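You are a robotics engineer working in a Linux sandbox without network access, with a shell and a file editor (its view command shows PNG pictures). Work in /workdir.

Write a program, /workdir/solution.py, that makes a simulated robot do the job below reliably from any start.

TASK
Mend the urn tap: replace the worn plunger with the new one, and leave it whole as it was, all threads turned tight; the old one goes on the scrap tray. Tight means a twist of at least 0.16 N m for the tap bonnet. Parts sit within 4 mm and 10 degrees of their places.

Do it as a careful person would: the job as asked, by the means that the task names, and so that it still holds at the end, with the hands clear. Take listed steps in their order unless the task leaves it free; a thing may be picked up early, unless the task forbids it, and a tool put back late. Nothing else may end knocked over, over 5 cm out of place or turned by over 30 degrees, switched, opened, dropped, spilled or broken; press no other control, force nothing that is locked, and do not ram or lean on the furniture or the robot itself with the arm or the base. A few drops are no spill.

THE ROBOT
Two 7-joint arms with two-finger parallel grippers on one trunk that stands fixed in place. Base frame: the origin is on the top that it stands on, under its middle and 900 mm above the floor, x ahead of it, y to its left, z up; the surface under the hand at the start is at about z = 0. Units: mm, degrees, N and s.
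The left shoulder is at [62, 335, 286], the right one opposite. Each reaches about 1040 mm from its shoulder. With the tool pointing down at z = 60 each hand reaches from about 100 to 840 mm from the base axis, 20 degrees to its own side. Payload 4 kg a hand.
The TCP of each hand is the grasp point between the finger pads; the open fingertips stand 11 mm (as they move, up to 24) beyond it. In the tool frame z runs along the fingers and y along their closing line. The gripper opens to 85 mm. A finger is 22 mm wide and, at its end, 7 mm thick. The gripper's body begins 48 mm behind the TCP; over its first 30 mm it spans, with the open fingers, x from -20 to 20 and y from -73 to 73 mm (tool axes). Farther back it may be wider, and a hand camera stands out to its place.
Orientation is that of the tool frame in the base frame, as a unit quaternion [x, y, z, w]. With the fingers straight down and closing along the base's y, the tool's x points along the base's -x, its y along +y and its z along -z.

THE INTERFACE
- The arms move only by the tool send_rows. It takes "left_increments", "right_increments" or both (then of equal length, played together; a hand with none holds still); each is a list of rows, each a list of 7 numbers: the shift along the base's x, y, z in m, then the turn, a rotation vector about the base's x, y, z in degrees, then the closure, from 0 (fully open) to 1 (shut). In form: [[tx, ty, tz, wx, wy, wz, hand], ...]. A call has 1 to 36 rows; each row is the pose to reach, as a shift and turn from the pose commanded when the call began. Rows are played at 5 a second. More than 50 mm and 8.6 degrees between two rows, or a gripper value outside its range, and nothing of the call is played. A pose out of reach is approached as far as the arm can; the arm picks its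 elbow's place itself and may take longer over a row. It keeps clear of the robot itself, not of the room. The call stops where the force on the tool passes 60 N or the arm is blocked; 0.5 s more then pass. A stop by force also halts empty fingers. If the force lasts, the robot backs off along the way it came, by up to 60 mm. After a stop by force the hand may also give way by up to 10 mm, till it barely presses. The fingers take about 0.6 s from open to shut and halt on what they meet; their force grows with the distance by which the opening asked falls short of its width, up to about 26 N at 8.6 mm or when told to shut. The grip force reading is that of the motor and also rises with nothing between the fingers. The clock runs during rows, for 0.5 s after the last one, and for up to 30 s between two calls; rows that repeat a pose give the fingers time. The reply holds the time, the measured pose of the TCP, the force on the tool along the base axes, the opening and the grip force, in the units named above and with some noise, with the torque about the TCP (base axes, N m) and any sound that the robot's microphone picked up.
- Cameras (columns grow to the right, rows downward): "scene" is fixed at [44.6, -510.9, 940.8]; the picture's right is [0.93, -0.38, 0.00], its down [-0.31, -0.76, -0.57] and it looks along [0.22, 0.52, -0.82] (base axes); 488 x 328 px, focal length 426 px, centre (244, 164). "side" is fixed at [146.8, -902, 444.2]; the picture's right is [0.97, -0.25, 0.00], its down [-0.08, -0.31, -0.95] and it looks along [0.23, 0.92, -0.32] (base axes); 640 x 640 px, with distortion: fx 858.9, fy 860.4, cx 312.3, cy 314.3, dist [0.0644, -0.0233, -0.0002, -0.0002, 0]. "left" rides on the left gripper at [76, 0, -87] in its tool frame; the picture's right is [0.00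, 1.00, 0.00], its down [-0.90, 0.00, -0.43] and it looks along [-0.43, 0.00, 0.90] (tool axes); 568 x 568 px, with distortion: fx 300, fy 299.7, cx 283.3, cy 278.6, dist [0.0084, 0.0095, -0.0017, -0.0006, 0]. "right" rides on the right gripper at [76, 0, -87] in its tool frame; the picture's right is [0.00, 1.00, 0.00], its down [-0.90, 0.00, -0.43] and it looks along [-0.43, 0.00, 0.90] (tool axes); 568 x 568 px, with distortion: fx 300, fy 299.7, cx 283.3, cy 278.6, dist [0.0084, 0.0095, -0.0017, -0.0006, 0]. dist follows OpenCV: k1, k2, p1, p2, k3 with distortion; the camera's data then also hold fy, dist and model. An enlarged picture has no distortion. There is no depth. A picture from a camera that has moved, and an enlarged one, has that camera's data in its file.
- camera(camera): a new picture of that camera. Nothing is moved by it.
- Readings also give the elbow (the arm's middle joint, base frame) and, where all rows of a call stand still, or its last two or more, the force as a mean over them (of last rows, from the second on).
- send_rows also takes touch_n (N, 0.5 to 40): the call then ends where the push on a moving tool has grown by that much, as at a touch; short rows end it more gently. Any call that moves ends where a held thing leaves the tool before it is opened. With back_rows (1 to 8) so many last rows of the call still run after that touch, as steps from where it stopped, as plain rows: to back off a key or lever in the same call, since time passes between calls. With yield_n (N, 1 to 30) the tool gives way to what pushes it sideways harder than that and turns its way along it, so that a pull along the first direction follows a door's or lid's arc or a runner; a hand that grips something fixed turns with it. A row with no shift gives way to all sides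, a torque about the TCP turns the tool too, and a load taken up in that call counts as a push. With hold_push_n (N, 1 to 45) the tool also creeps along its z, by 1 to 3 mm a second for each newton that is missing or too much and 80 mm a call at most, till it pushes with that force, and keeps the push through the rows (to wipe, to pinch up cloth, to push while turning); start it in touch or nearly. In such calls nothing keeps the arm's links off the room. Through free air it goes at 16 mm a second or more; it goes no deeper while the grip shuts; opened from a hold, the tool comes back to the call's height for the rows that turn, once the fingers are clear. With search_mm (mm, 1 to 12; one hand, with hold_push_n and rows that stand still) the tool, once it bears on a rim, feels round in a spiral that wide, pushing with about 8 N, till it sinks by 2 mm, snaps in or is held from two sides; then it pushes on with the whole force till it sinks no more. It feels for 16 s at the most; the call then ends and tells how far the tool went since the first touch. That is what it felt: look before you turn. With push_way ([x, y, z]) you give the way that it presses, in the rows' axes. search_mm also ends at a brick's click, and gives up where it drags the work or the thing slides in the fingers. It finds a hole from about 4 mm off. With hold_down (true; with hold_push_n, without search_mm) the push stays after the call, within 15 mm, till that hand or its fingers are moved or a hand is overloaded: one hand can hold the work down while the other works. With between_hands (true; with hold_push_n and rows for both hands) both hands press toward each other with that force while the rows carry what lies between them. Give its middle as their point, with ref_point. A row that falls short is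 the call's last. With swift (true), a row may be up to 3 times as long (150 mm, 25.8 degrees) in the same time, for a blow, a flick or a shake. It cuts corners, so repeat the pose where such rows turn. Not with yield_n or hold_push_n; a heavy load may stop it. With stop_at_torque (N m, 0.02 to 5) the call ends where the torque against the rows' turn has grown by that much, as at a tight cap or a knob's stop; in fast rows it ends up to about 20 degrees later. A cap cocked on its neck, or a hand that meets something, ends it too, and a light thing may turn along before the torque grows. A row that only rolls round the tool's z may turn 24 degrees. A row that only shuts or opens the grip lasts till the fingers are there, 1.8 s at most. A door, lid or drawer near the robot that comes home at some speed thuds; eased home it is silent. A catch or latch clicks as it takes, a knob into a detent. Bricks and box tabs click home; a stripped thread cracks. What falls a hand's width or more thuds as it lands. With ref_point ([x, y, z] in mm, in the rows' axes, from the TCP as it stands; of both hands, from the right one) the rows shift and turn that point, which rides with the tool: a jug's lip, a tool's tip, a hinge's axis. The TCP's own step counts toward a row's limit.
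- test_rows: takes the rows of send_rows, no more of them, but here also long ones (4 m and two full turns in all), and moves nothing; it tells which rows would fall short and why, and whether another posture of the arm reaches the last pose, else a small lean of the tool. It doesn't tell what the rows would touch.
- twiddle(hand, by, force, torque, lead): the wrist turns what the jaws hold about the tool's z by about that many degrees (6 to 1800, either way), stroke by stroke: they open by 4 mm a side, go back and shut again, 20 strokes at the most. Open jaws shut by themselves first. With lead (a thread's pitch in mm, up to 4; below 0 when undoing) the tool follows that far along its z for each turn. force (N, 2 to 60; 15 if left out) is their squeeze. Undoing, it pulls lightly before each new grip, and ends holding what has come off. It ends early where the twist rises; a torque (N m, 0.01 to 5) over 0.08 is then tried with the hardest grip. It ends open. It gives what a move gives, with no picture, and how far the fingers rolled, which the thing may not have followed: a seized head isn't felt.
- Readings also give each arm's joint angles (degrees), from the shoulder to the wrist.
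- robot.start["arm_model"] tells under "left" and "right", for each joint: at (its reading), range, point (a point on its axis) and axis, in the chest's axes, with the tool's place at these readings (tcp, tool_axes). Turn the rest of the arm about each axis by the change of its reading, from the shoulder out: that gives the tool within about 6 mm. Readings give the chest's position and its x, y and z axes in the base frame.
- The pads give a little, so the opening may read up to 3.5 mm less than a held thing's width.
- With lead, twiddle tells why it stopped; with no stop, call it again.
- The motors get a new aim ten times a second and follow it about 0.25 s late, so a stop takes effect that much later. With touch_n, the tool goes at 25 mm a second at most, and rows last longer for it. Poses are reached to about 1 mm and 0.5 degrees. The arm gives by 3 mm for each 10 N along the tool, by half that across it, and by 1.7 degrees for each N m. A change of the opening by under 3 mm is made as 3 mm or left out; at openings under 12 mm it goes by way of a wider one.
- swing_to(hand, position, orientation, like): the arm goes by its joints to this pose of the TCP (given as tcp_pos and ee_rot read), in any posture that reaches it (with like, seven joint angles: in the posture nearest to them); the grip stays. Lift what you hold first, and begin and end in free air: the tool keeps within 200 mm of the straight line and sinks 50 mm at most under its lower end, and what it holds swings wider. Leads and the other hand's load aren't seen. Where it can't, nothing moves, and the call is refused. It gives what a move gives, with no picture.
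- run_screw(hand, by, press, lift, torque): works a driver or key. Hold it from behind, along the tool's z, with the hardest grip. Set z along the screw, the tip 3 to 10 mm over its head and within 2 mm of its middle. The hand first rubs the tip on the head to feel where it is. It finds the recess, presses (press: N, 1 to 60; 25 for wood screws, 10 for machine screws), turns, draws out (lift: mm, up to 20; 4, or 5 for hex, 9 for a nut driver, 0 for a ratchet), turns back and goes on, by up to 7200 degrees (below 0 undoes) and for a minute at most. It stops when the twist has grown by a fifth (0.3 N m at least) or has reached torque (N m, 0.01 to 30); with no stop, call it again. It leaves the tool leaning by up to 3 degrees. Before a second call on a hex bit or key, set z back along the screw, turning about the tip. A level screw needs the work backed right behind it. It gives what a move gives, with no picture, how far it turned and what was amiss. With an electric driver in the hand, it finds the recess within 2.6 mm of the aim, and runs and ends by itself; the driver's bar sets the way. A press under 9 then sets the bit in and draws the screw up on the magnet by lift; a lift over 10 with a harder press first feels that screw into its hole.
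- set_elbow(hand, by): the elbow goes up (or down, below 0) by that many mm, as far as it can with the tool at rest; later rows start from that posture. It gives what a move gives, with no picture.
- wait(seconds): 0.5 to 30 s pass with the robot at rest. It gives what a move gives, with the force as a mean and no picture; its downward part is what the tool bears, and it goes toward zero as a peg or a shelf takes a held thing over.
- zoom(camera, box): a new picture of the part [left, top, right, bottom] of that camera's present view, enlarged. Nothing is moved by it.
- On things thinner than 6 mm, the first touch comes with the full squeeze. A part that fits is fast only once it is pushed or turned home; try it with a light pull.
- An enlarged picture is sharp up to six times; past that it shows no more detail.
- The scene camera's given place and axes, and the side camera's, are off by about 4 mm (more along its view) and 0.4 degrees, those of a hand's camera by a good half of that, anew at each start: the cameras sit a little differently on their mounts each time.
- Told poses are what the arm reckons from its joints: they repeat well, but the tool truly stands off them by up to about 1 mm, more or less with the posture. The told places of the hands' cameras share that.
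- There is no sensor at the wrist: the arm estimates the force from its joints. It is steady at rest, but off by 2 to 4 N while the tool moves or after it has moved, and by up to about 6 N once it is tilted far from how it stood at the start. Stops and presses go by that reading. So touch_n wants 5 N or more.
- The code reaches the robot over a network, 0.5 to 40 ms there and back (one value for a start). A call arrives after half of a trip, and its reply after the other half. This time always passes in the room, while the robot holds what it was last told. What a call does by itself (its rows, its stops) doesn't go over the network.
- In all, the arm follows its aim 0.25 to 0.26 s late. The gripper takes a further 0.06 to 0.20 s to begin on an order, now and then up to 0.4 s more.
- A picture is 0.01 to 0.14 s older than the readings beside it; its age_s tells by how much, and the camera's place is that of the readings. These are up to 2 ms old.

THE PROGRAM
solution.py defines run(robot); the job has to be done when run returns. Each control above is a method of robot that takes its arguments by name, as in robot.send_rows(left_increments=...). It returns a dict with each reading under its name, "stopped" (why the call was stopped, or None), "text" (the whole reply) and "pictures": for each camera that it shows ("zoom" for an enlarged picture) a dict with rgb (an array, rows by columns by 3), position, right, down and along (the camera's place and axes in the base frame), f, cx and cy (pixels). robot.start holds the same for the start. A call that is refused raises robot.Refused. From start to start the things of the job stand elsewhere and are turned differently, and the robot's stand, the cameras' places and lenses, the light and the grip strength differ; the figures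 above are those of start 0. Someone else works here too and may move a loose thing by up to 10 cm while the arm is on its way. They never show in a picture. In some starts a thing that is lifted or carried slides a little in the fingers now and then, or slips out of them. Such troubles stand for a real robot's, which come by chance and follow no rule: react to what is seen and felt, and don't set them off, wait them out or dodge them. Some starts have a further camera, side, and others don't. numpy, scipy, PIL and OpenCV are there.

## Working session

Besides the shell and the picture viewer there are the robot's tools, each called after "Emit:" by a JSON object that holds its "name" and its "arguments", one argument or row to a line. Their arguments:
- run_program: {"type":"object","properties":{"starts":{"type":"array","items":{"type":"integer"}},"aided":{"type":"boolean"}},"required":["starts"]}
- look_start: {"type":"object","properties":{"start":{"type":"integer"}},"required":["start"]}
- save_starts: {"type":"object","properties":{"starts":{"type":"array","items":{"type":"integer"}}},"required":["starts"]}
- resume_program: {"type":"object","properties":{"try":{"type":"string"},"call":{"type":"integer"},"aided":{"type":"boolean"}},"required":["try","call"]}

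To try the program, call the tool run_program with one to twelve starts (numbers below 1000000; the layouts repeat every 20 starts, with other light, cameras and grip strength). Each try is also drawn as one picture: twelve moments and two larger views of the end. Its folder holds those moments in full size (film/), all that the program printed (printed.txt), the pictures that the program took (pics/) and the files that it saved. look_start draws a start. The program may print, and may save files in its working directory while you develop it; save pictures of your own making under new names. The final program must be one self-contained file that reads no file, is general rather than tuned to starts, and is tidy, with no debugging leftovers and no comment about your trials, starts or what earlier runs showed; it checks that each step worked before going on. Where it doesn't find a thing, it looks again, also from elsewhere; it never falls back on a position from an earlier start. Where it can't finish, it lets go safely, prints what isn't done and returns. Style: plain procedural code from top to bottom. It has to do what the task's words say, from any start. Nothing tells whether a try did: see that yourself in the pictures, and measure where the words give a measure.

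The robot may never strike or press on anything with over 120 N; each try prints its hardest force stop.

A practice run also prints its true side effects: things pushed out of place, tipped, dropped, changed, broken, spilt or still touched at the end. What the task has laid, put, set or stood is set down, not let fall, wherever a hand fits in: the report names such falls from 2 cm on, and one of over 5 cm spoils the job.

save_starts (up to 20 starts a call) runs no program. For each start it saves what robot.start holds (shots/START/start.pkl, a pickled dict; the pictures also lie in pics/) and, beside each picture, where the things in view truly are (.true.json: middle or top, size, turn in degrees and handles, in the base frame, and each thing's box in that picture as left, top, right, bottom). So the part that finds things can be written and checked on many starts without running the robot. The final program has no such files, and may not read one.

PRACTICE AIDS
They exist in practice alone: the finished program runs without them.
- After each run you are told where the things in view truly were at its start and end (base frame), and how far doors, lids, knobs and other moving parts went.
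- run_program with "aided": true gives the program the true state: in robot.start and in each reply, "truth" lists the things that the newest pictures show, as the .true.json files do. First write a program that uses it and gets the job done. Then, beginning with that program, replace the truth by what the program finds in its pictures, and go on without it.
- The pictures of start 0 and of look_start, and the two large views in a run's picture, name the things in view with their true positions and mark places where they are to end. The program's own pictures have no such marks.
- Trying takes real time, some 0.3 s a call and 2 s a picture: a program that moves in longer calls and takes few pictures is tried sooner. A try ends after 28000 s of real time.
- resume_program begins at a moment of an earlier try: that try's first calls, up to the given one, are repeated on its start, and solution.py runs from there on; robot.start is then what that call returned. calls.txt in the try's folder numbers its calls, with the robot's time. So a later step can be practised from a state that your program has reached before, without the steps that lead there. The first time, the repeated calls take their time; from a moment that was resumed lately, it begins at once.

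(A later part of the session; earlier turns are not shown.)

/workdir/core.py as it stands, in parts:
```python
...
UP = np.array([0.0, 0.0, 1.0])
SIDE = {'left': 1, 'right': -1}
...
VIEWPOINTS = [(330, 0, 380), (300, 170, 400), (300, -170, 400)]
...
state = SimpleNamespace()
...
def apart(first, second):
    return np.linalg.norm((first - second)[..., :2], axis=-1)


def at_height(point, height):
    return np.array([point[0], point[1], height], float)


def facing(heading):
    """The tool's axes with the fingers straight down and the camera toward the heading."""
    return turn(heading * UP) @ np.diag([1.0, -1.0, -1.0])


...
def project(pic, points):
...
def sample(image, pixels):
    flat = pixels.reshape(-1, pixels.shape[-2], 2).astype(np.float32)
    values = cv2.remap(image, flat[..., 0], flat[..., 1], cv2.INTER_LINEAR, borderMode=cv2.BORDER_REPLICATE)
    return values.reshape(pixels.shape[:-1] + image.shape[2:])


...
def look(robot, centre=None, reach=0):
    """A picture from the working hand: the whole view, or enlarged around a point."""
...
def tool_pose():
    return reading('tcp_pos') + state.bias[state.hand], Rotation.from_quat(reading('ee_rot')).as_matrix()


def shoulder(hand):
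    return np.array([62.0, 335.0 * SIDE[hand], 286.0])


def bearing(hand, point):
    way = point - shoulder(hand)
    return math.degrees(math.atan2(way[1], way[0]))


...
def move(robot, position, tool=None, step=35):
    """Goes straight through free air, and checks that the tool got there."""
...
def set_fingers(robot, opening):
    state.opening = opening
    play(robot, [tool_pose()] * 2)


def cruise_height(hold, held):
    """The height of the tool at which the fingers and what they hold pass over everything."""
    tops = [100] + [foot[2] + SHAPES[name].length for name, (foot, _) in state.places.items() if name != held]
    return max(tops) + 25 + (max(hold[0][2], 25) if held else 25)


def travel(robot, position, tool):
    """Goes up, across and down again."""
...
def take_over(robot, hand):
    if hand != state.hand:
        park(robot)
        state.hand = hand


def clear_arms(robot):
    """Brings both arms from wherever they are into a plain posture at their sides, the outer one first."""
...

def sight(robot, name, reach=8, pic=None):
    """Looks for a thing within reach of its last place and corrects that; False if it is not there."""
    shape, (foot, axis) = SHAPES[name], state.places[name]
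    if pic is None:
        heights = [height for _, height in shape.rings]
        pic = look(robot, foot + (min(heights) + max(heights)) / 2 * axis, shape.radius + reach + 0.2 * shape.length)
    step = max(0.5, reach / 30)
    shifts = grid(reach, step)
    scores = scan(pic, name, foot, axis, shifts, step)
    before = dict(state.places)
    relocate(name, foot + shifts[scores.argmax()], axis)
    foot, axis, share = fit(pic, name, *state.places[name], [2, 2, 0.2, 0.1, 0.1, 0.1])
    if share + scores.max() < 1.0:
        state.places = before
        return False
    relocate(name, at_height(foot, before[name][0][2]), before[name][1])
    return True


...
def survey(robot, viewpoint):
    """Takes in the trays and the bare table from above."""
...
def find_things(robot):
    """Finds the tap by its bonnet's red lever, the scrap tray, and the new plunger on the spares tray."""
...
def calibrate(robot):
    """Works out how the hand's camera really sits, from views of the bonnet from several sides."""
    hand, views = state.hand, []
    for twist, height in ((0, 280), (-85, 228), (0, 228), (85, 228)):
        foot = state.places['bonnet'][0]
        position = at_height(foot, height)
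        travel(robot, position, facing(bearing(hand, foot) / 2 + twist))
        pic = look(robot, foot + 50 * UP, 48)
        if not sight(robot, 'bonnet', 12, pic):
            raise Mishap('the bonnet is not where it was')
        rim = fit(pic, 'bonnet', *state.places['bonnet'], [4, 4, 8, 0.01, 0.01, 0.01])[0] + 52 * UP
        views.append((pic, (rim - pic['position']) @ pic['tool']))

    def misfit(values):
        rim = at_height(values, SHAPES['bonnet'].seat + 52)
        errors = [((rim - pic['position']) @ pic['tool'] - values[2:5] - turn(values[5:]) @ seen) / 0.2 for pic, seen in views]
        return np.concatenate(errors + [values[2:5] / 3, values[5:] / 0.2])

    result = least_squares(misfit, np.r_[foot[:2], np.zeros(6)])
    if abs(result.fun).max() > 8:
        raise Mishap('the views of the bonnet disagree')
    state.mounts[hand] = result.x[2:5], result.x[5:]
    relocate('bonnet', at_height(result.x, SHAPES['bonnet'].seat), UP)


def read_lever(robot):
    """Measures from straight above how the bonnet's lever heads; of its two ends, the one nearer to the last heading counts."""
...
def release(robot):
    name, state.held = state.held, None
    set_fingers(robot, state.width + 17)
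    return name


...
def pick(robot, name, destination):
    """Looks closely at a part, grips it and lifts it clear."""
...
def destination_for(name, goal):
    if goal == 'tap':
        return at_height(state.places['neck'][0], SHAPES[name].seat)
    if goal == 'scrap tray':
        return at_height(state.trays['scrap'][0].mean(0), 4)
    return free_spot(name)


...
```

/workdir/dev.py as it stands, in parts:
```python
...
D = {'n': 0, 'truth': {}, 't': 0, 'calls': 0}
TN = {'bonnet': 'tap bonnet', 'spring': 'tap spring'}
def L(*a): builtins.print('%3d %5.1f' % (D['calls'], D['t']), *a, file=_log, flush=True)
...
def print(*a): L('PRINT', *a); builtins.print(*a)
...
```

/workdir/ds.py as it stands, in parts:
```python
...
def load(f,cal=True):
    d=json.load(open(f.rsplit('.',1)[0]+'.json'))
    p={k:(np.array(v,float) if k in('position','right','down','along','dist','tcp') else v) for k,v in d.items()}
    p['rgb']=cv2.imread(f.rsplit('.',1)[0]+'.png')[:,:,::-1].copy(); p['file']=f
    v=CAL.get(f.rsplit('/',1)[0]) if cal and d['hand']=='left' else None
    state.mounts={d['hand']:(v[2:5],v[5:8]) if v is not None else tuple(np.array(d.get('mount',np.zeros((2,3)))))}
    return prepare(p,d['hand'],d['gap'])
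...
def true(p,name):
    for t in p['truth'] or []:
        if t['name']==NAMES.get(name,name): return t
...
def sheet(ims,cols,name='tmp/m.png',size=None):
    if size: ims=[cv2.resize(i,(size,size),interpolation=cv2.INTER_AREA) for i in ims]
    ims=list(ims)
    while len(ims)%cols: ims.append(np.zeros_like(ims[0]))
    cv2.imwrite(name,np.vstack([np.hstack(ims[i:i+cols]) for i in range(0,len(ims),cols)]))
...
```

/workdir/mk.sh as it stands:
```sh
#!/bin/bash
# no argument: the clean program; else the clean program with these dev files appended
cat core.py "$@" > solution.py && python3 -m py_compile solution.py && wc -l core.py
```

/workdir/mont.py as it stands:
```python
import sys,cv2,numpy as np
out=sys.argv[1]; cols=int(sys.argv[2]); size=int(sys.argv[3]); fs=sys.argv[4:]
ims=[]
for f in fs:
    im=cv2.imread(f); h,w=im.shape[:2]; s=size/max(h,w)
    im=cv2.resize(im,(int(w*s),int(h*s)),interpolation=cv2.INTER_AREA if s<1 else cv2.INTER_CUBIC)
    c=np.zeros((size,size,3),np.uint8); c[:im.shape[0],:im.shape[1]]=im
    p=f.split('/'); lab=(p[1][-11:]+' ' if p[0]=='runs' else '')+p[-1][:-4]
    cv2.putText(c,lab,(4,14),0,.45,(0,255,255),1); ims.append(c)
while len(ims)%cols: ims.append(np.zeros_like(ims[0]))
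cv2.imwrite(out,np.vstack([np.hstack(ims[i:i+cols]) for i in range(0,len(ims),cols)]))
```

View /workdir/tmp/m.png

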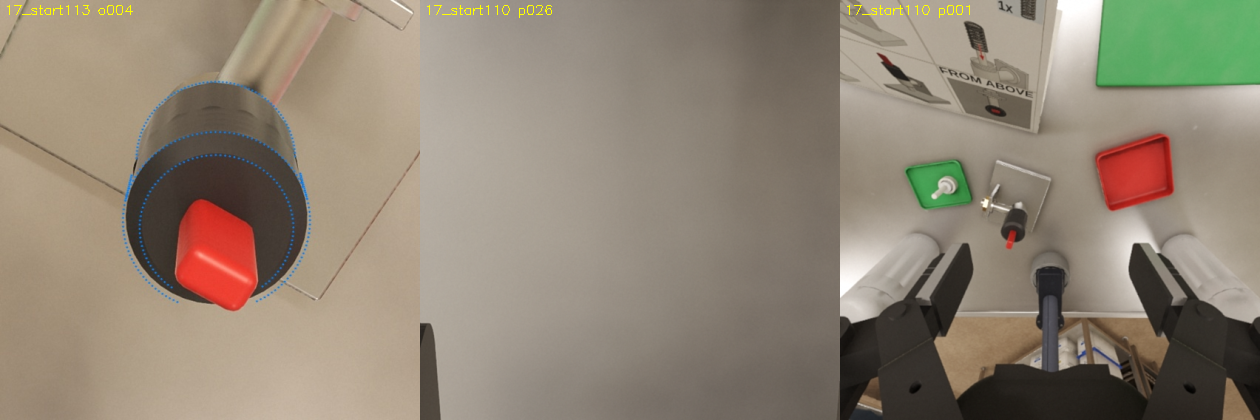

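```bash
cd /workdir && sed -n '/choose new/,/BROUGHT/p' runs/017_start112/log.txt | grep -E "^ *[0-9]+ +[0-9]" | grep -v "stop send" | cut -c1-150; grep calibrated runs/017_start112/log.txt; grep -E "spot spring|fit.*spring" runs/017_start110/log.txt | cut -c1-140; grep -h "hold True" runs/01[67]*/log.txt | awk '{print $0}' | sed 's/.*hold True//' | python3 -c "
import sys,re
v=[[float(x) for x in re.findall(r'-?\d+\.?\d*',l)] for l in sys.stdin]
for r in v:
    d=min(abs(r[2]-g) for g in (39,50,69))
    if d>2 or abs(r[3])>2 : print(r)
print(len(v))"; grep -h "picked worn" runs/01[67]*/log.txt | cut -c30-130
```

```text
142 219.9 choose new plunger right hold [-0. -0. 69.] [ 0.  0. -1.]
150 236.3   fit p022 new plunger [206.   193.08   4.26] axis [ 0.   -0.17] share 0.59 scan 0.73 true-est [ 1.  -3.1 -0.3] tilt 0 yaw -114.0
152 240.0   feel 9 False tcp [205.36 192.99  72.49] miss [-0.63 -0.09 -0.51] F [1.5 0.3 0.8] 
155 243.6 picked new plunger right hold [ 0.07  0.   68.88] gap 9.9 gripN 27.7 F [ 0.6  0.  -1.5] j [ 51.  51. -43.  82.  37.  61. -26.]
160 249.3   fit p023 neck [244.19  -0.8    0.1 ] axis [ 0. -0.] share 0.96 scan 0.77 
162 250.4   fit p024 new plunger [233.12 -22.66 120.04] axis [-0.46 -0.11] share 0.92 scan 0.71 true-est [-0.  -2.4 -0. ] tilt 0 yaw -129.0
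162 250.4   hold True [-0.49  0.22 68.67] [-0.04 -0.21]
164 253.9   feel 15 True tcp [244.4   -0.77 161.12] miss [-0.09 -0.42 33.45] F [ 3.7 -0.8 -3.7] [244.03  -1.02  92.45]
165 259.2      play 2 [  2.6   1.7 -26.1] [-1.6  2.3 -0.3] {'hold_push_n': 15, 'search_mm': 3, 'push_way': [-0.0, -0.0, -1.0]} , 51.7, -27.2]
169 262.2   fit p025 new plunger [246.04   0.4   65.99] axis [ 0.06 -0.  ] share 0.57 scan 0.51 true-est [-1.  -2.4  0. ] tilt 3 yaw -129.0
169 262.2 BROUGHT new plunger tap
 28  54.2 calibrated right [-1.28 -1.28 -3.41] [-0.01 -0.07  0.  ] [244.1  -1.   90. ]
 44  80.8 calibrated left [ 2.07  0.2  -1.56] [-0.08  0.08 -0.  ] [244.95  -2.28  90.  ]
 99 173.6 spot spring [  34. -124.    0.]
109 185.4 spot spring [  34. -124.    0.]
114 191.2   fit p017 spring [  34.53 -124.27   55.29] axis [0.   0.29] share 0.88 scan 0.54 true-est [ 0.4  1.1 -0.3] tilt 0 yaw -52.0
120 198.2   fit p018 spring [  33.81 -123.39   -0.05] axis [ 0.   -0.06] share 0.96 scan 0.54 true-est [0.2 0.4 0. ] tilt 0 yaw -52.0
174 274.1   fit p026 spring [  30.45 -131.66    0.  ] axis [0. 0.] share 0.00 scan 0.06 true-est [ 3.6  8.7 -0. ] tilt 0 yaw -52.0
[0.5, -0.26, 36.69, 0.48, 0.16]
[0.59, 0.15, 72.01, -0.27, -0.14]
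[0.33, -0.24, 71.91, -0.6, -0.02]
[0.23, 0.29, 36.59, 1.15, 0.12]
[-0.43, 0.05, 76.08, 0.1, -0.01]
[-0.04, -0.09, 74.92, -1.2, 0.05]
[-0.24, -0.06, 72.62, -1.29, 0.0]
[1.06, 0.19, 76.66, -2.54, -0.38]
[1.04, -0.02, 71.59, -3.02, -0.12]
[-14.06, 0.13, 67.24, 11.63, 0.0]
[-1.26, -0.08, 71.89, 0.5, -0.03]
82
 left hold [ 0.08 -0.   68.85] gap 9.6 gripN 40.7 F [-0.2 -0.7 -8.5] j [ 41.  26. -44. 112.  23.  51.
 left hold [-0.03  0.   68.88] gap 9.7 gripN 29.2 F [ 2.1 -0.2 -9.9] j [ 37.  26. -31. 106.  17.  52.
 left hold [-0.81  0.   68.98] gap 9.9 gripN 34.8 F [-1.5  2.4 -7. ] j [ 40.  12. -38. 128.  11.  43.
 left hold [-0.36 -0.   68.36] gap 9.4 gripN 42.6 F [-0.6 -0.6 -4.2] j [ 22.  34. -72. 118.  39.  57.
 left hold [-0.18  0.   68.84] gap 9.6 gripN 32.7 F [-1.7 -0.6 -8.4] j [  6.  35. -80. 124.  42.  58.
 left hold [-0.32  0.   68.52] gap 10.1 gripN 23.7 F [-0.2 -0.7 -6.7] j [-11.  30. -74. 123.  36.  54
 left hold [-1.05  0.   69.28] gap 9.9 gripN 27.4 F [-1.7  0.9 -7.4] j [ 31.  26. -41. 110.  22.  51.
 left hold [-0.05  0.   68.93] gap 9.6 gripN 29.6 F [0.2 0.2 0.6] j [ 14.   9. -54. 133.  11.  42. -1
 left hold [-14.74   0.    67.48] gap 10.1 gripN 30.8 F [ 0.3 -0.5 -6.1] j [ 64.  24.   3. 108.  -1. 
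 left hold [-0.79  0.   69.05] gap 10.0 gripN 37.5 F [ 0.8 -3.2 -9. ] j [ 24.  22. -50. 119.  23.  49
 left hold [-0.44 -0.   69.31] gap 9.6 gripN 30.0 F [-0.7 -0.8 -9.2] j [ 15.  37. -73. 116.  42.  59.
 left hold [-0.93 -0.   68.58] gap 9.6 gripN 35.3 F [ 0.6  0.4 -6.7] j [ 10.  38. -75. 116.  43.  60.
 right hold [-0.68  0.   69.83] gap 9.7 gripN 44.9 F [-0.3  1.  -6.5] j [ 33.  28. -54. 114.  28.  52
```

```bash
cd /workdir
python3 - <<'EOF'
s=open('core.py').read()
def rep(a,b):
    global s
    assert s.count(a)==1,a
    s=s.replace(a,b)
rep("def sight(robot, name, reach=8, pic=None):","def sight(robot, name, reach=8, pic=None, depth=0.2):")
rep("[2, 2, 0.2, 0.1, 0.1, 0.1])","[2, 2, depth, 0.1, 0.1, 0.1])")
rep("sight(robot, 'bonnet', 12, pic)","sight(robot, 'bonnet', 12, pic, depth=6)")
open('core.py','w').write(s)
EOF
cat > dev_drop.py <<'EOF'

def _run(robot):
    vars(state).update(
        readings=dict(robot.start), hand='left', opening=85, held=None, hold=None, width=0, lever=0, lever_home=0,
        bias={hand: np.zeros(3) for hand in SIDE}, mounts={hand: (np.zeros(3), np.zeros(3)) for hand in SIDE},
        places={}, trays={}, fixtures=[], bare=None)
    rng = np.random.default_rng(int(abs(robot.start['left_tcp_pos'][0]) * 10) + int(robot.start['pictures']['scene']['rgb'].sum() % 1000))
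    clear_arms(robot); find_things(robot)
    for hand in ('right', 'left'):
        take_over(robot, hand); calibrate(robot)
    read_lever(robot); state.lever_home = state.lever
    drops = {}
    for name, goal in (('bonnet', 'table'), ('spring', 'table'), ('worn plunger', 'scrap tray'), ('new plunger', 'tap')):
        dest = destination_for(name, goal); src = state.places[name][0]
        pick(robot, name, (dest, UP))
        h = cruise_height(state.hold, name)
        move(robot, at_height(tool_pose()[0], h))
        p = src + rng.uniform(0.25, 0.9) * (dest - src)
        move(robot, at_height(p, h))
        drops[name] = state.places[name][0]
        release(robot); robot.wait(seconds=3); del state.places[name]
    take_over(robot, 'left'); set_fingers(robot, 85)
    survey(robot, VIEWPOINTS[0]); L('WHOLE', D['n'])
    T = {t['name']: t for t in D['last_truth']}
    for x in (150, 330):
        for y in (-270, -90, 90, 270):
            look(robot, np.array([x, y, 0.]), 130)
    for name in drops:
        t = T.get(TN.get(name, name))
        L('DROP', name, drops[name].round(), t and (t['centre'], t['yaw'], t['tilt']))
        if t: look(robot, np.array(t['centre'], float), 55); L('ZOOM', name, D['n'])
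    for name in drops:
        t = T.get(TN.get(name, name))
        if t and 120 < t['centre'][0] < 450 and abs(t['centre'][1]) < 260 and apart(np.array(t['centre']), shoulder('left')) > 240:
            c = np.array(t['centre'], float)
            travel(robot, at_height(c, 135), facing(bearing('left', c) / 2))
            look(robot, c, 55); L('CLOSE', name, D['n'])
    travel(robot, np.array([330, 0, 380.]), facing(0))
POST = None
EOF
./mk.sh dev.py dev_drop.py
```

```text
824 core.py
```

Emit:
{"name": "run_program", "arguments": {
  "starts": [113,121,123,124,127,136],
  "aided": true
}}

```text
start 113: the program ran to its end; ended at 270 s after 180 calls; force stops 0; side effects: ut old was dropped, not set down; picture: runs/018_start113/film.png
truly, at the start (base frame, mm): urn tap body middle [296.0, 64.0, 50.0], turned -90.0 degrees; new plunger middle [269.0, 247.0, 40.0], turned -97.0 degrees; tap bonnet middle [281.0, 64.0, 135.0], turned -90.0 degrees; scrap tray middle [255.0, -161.0, 15.0], turned -115.0 degrees; urn tap leaflet middle [592.0, 245.0, 133.0], turned -101.0 degrees; spares tray middle [272.0, 267.0, 9.0], turned -97.0 degrees
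truly, at the end (base frame, mm): urn tap body middle [295.0, 64.0, 50.0], turned -90.0 degrees; new plunger middle [283.0, 210.0, 19.0], turned -15.0 degrees; tap spring middle [209.0, 32.0, 17.0], turned -71.0 degrees; tap bonnet middle [117.0, 0.0, 21.0], turned -97.0 degrees; worn plunger middle [206.0, -20.0, 10.0], turned -85.0 degrees; scrap tray middle [255.0, -161.0, 15.0], turned -115.0 degrees

start 121: the program ran to its end; ended at 260 s after 183 calls; force stops 0; side effects: ut old was dropped, not set down; picture: runs/018_start121/film.png
truly, at the start (base frame, mm): urn tap body middle [299.0, 75.0, 50.0], turned -51.0 degrees; new plunger middle [336.0, 312.0, 40.0], turned -71.0 degrees; tap bonnet middle [287.0, 66.0, 135.0], turned -51.0 degrees; scrap tray middle [205.0, -153.0, 15.0], turned 4.0 degrees; urn tap leaflet middle [603.0, 302.0, 133.0], turned -84.0 degrees; spares tray middle [330.0, 331.0, 9.0], turned -71.0 degrees; chopping board middle [650.0, -220.0, 7.0], turned 90.0 degrees
truly, at the end (base frame, mm): urn tap body middle [299.0, 75.0, 50.0], turned -51.0 degrees; new plunger middle [378.0, 259.0, 10.0], turned -72.0 degrees; tap spring middle [173.0, 45.0, 17.0], turned -27.0 degrees; tap bonnet middle [122.0, 98.0, 21.0], turned -41.0 degrees; worn plunger middle [248.0, -35.0, 36.0], turned -63.0 degrees; scrap tray middle [205.0, -153.0, 15.0], turned 4.0 degrees

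start 123: the program ran to its end; ended at 252 s after 174 calls; force stops 0; side effects: ut old was dropped, not set down; picture: runs/018_start123/film.png
truly, at the start (base frame, mm): urn tap body middle [332.0, 26.0, 50.0], turned -27.0 degrees; new plunger middle [303.0, 257.0, 40.0], turned -65.0 degrees; tap bonnet middle [326.0, 13.0, 135.0], turned -27.0 degrees; scrap tray middle [223.0, -196.0, 15.0], turned 78.0 degrees; spares tray middle [294.0, 275.0, 9.0], turned -65.0 degrees; urn tap leaflet middle [626.0, 151.0, 133.0], turned -89.0 degrees; chopping board middle [650.0, -270.0, 7.0], turned 90.0 degrees
truly, at the end (base frame, mm): urn tap body middle [332.0, 26.0, 50.0], turned -27.0 degrees; new plunger middle [310.0, 172.0, 36.0], turned -51.0 degrees; tap spring middle [418.0, -46.0, 17.0], turned -28.0 degrees; tap bonnet middle [457.0, -27.0, 21.0], turned 55.0 degrees; worn plunger middle [282.0, -74.0, 36.0], turned -35.0 degrees; scrap tray middle [223.0, -196.0, 15.0], turned 78.0 degrees; urn tap leaflet middle [626.0, 151.0, 133.0], turned -89.0 degrees

start 124: the program ran to its end; ended at 274 s after 183 calls; force stops 0; side effects: ut old was dropped, not set down; picture: runs/018_start124/film.png
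truly, at the start (base frame, mm): urn tap body middle [381.0, -81.0, 50.0], turned -134.0 degrees; new plunger middle [274.0, 161.0, 40.0], turned -88.0 degrees; tap bonnet middle [371.0, -71.0, 135.0], turned -134.0 degrees; scrap tray middle [311.0, -298.0, 15.0], turned -78.0 degrees; urn tap leaflet middle [622.0, 112.0, 133.0], turned -96.0 degrees; spares tray middle [273.0, 181.0, 9.0], turned -88.0 degrees; chopping board middle [650.0, -370.0, 7.0], turned 90.0 degrees
truly, at the end (base frame, mm): urn tap body middle [381.0, -81.0, 50.0], turned -134.0 degrees; new plunger middle [273.0, 116.0, 16.0], turned -139.0 degrees; tap spring middle [174.0, -40.0, 9.0], turned 86.0 degrees; tap bonnet middle [331.0, -54.0, 64.0], turned -15.0 degrees; worn plunger middle [320.0, -216.0, 26.0], turned -133.0 degrees; scrap tray middle [311.0, -298.0, 15.0], turned -78.0 degrees; spares tray middle [273.0, 181.0, 9.0], turned -88.0 degrees; urn tap leaflet middle [622.0, 112.0, 133.0], turned -96.0 degrees
truly, parts that move: label drawer slides from 0 (shut) to 240 (open) mm: 0 at the start, 0 to 0 on the way, 0 at the end; scoop drawer slides from 0 (shut) to 240 (open) mm: 0 at the start, 0 to 0 on the way, 0 at the end

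start 127: the program ran to its end; ended at 255 s after 177 calls; force stops 0; side effects: ut old was dropped, not set down; picture: runs/018_start127/film.png
truly, at the start (base frame, mm): urn tap body middle [364.0, -88.0, 50.0], turned -129.0 degrees; new plunger middle [300.0, 116.0, 40.0], turned -97.0 degrees; tap bonnet middle [352.0, -79.0, 135.0], turned -129.0 degrees; scrap tray middle [251.0, -319.0, 15.0], turned 57.0 degrees; urn tap leaflet middle [628.0, 120.0, 133.0], turned -73.0 degrees; spares tray middle [302.0, 136.0, 9.0], turned -97.0 degrees; chopping board middle [650.0, -420.0, 7.0], turned 90.0 degrees
truly, at the end (base frame, mm): urn tap body middle [363.0, -88.0, 50.0], turned -129.0 degrees; new plunger middle [286.0, 57.0, 9.0], turned 57.0 degrees; tap spring middle [259.0, -61.0, 17.0], turned -13.0 degrees; tap bonnet middle [434.0, 19.0, 45.0], turned -22.0 degrees; worn plunger middle [276.0, -336.0, 14.0], turned -160.0 degrees; scrap tray middle [252.0, -319.0, 15.0], turned 57.0 degrees; spares tray middle [302.0, 136.0, 9.0], turned -97.0 degrees; urn tap leaflet middle [628.0, 120.0, 133.0], turned -73.0 degrees
truly, parts that move: label drawer slides from 0 (shut) to 240 (open) mm: 0 at the start, 0 to 0 on the way, 0 at the end

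start 136: the program ran to its end; ended at 256 s after 180 calls; force stops 0; side effects: ut old was dropped, not set down; picture: runs/018_start136/film.png
truly, at the start (base frame, mm): urn tap body middle [222.0, 27.0, 50.0], turned -122.0 degrees; new plunger middle [324.0, 179.0, 40.0], turned -93.0 degrees; tap bonnet middle [209.0, 35.0, 135.0], turned -122.0 degrees; scrap tray middle [367.0, -218.0, 15.0], turned 62.0 degrees; urn tap leaflet middle [531.0, 199.0, 133.0], turned -87.0 degrees; spares tray middle [325.0, 199.0, 9.0], turned -93.0 degrees; chopping board middle [650.0, -320.0, 7.0], turned 90.0 degrees
truly, at the end (base frame, mm): urn tap body middle [222.0, 27.0, 50.0], turned -122.0 degrees; new plunger middle [329.0, 130.0, 16.0], turned 138.0 degrees; tap spring middle [282.0, -11.0, 17.0], turned -139.0 degrees; tap bonnet middle [401.0, -100.0, 21.0], turned 47.0 degrees; worn plunger middle [248.0, -162.0, 10.0], turned 50.0 degrees; scrap tray middle [367.0, -218.0, 15.0], turned 62.0 degrees; urn tap leaflet middle [531.0, 199.0, 133.0], turned -87.0 degrees; spares tray middle [325.0, 199.0, 9.0], turned -93.0 degrees
truly, parts that move: label drawer slides from 0 (shut) to 240 (open) mm: 0 at the start, 0 to 0 on the way, 0 at the end; scoop drawer slides from 0 (shut) to 240 (open) mm: 0 at the start, 0 to 0 on the way, 0 at the end
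```

```bash
cd /workdir && for d in runs/018*; do echo $d; grep DROP $d/log.txt | cut -c11-120; done; python3 mont.py tmp/m.png 6 250 $(for d in runs/018*; do grep ZOOM $d/log.txt | awk -v d=$d '{printf "%s/p%03d.png ", d, $NF}'; done)
```

```text
runs/018_start113
DROP bonnet [217.  36. 163.] ([117.0, 0.0, 21.0], -97.0, 90)
DROP spring [208.  32. 163.] ([209.0, 32.0, 17.0], -71.0, 0)
DROP worn plunger [269. -28. 125.] ([206.0, -20.0, 10.0], -85.0, 98)
DROP new plunger [275. 146. 125.] ([283.0, 210.0, 19.0], -15.0, 76)
runs/018_start121
DROP bonnet [212.  52. 163.] ([122.0, 98.0, 21.0], -41.0, 90)
DROP spring [173.  45. 163.] ([173.0, 45.0, 17.0], -27.0, 0)
DROP worn plunger [248. -35. 125.] ([248.0, -35.0, 36.0], -63.0, 0)
DROP new plunger [319. 232. 124.] ([378.0, 259.0, 10.0], -72.0, 98)
runs/018_start123
DROP bonnet [394. -18. 162.] ([457.0, -27.0, 21.0], 55.0, 90)
DROP spring [417. -46. 162.] ([418.0, -46.0, 17.0], -28.0, 0)
DROP worn plunger [281. -75. 124.] ([282.0, -74.0, 36.0], -35.0, 0)
DROP new plunger [311. 171. 125.] ([310.0, 172.0, 36.0], -51.0, 0)
runs/018_start124
DROP bonnet [331. -54. 164.] ([331.0, -54.0, 64.0], -15.0, 0)
DROP spring [319. -53. 163.] ([174.0, -40.0, 9.0], 86.0, 90)
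DROP worn plunger [ 339. -188.  125.] ([320.0, -216.0, 26.0], -133.0, 59)
DROP new plunger [314.  62. 125.] ([273.0, 116.0, 16.0], -139.0, 81)
runs/018_start127
DROP bonnet [434.  19. 163.] ([434.0, 19.0, 45.0], -22.0, 0)
DROP spring [312. -59. 162.] ([259.0, -61.0, 17.0], -13.0, 180)
DROP worn plunger [ 259. -296.  124.] ([276.0, -336.0, 14.0], -160.0, 98)
DROP new plunger [334. -17. 124.] ([286.0, 57.0, 9.0], 57.0, 97)
runs/018_start136
DROP bonnet [322. -37. 162.] ([401.0, -100.0, 21.0], 47.0, 90)
DROP spring [284. -12. 162.] ([282.0, -11.0, 17.0], -139.0, 0)
DROP worn plunger [ 307. -122.  125.] ([248.0, -162.0, 10.0], 50.0, 98)
DROP new plunger [281. 127. 124.] ([329.0, 130.0, 16.0], 138.0, 82)
```

View /workdir/tmp/m.png

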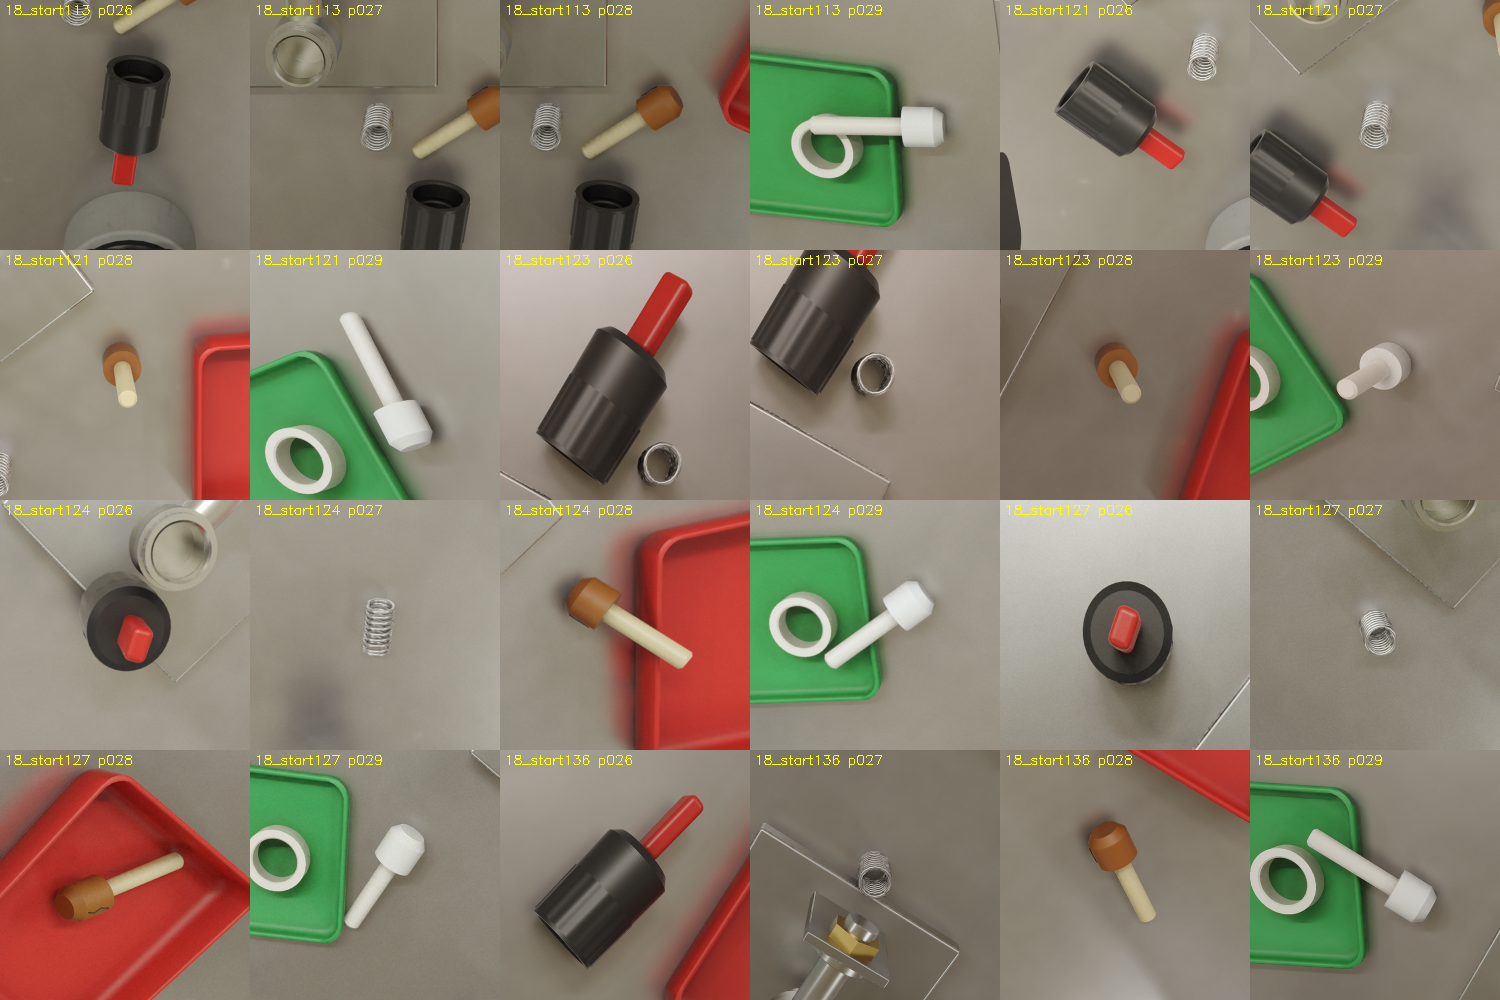

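```bash
cd /workdir
cat > t10.py <<'EOF'
from ds import *
ims=[]
for run,n in (('runs/018_start136',None),('runs/018_start121',None),('runs/018_start127',None)):
    n=int([l for l in open(run+'/log.txt') if 'WHOLE' in l][0].split()[-1])
    best=None
    for k in range(n+1,n+9):
        p=load('%s/p%03d.png'%(run,k),False); t=true(p,'urn tap body')
        if t is None: continue
        d=np.linalg.norm(project(p,np.array(t['centre']))-284)
        if best is None or d<best[0]: best=(d,p,t)
    _,p,t=best
    a=np.radians(t['yaw']+90); u=np.array([np.cos(a),np.sin(a),0]); v=np.cross(UP,u)
    c=at_height(np.array(t['centre'])-15*u,0)
    for z in (19,80):
        g=np.stack(np.meshgrid(np.arange(-100,100,.5),np.arange(-100,100,.5)),-1)
        P=c+g[...,:1]*u+g[...,1:]*v+z*UP
        im=sample(p['rgb'],project(p,P))[:,:,::-1].copy()
        for x in range(0,400,40): im[:,x]=im[:,x]//2; im[x]=im[x]//2
        ims.append(im)
sheet([ims[i] for i in (0,2,4,1,3,5)],3)
EOF
python3 t10.py
```

```text
(no output)
```

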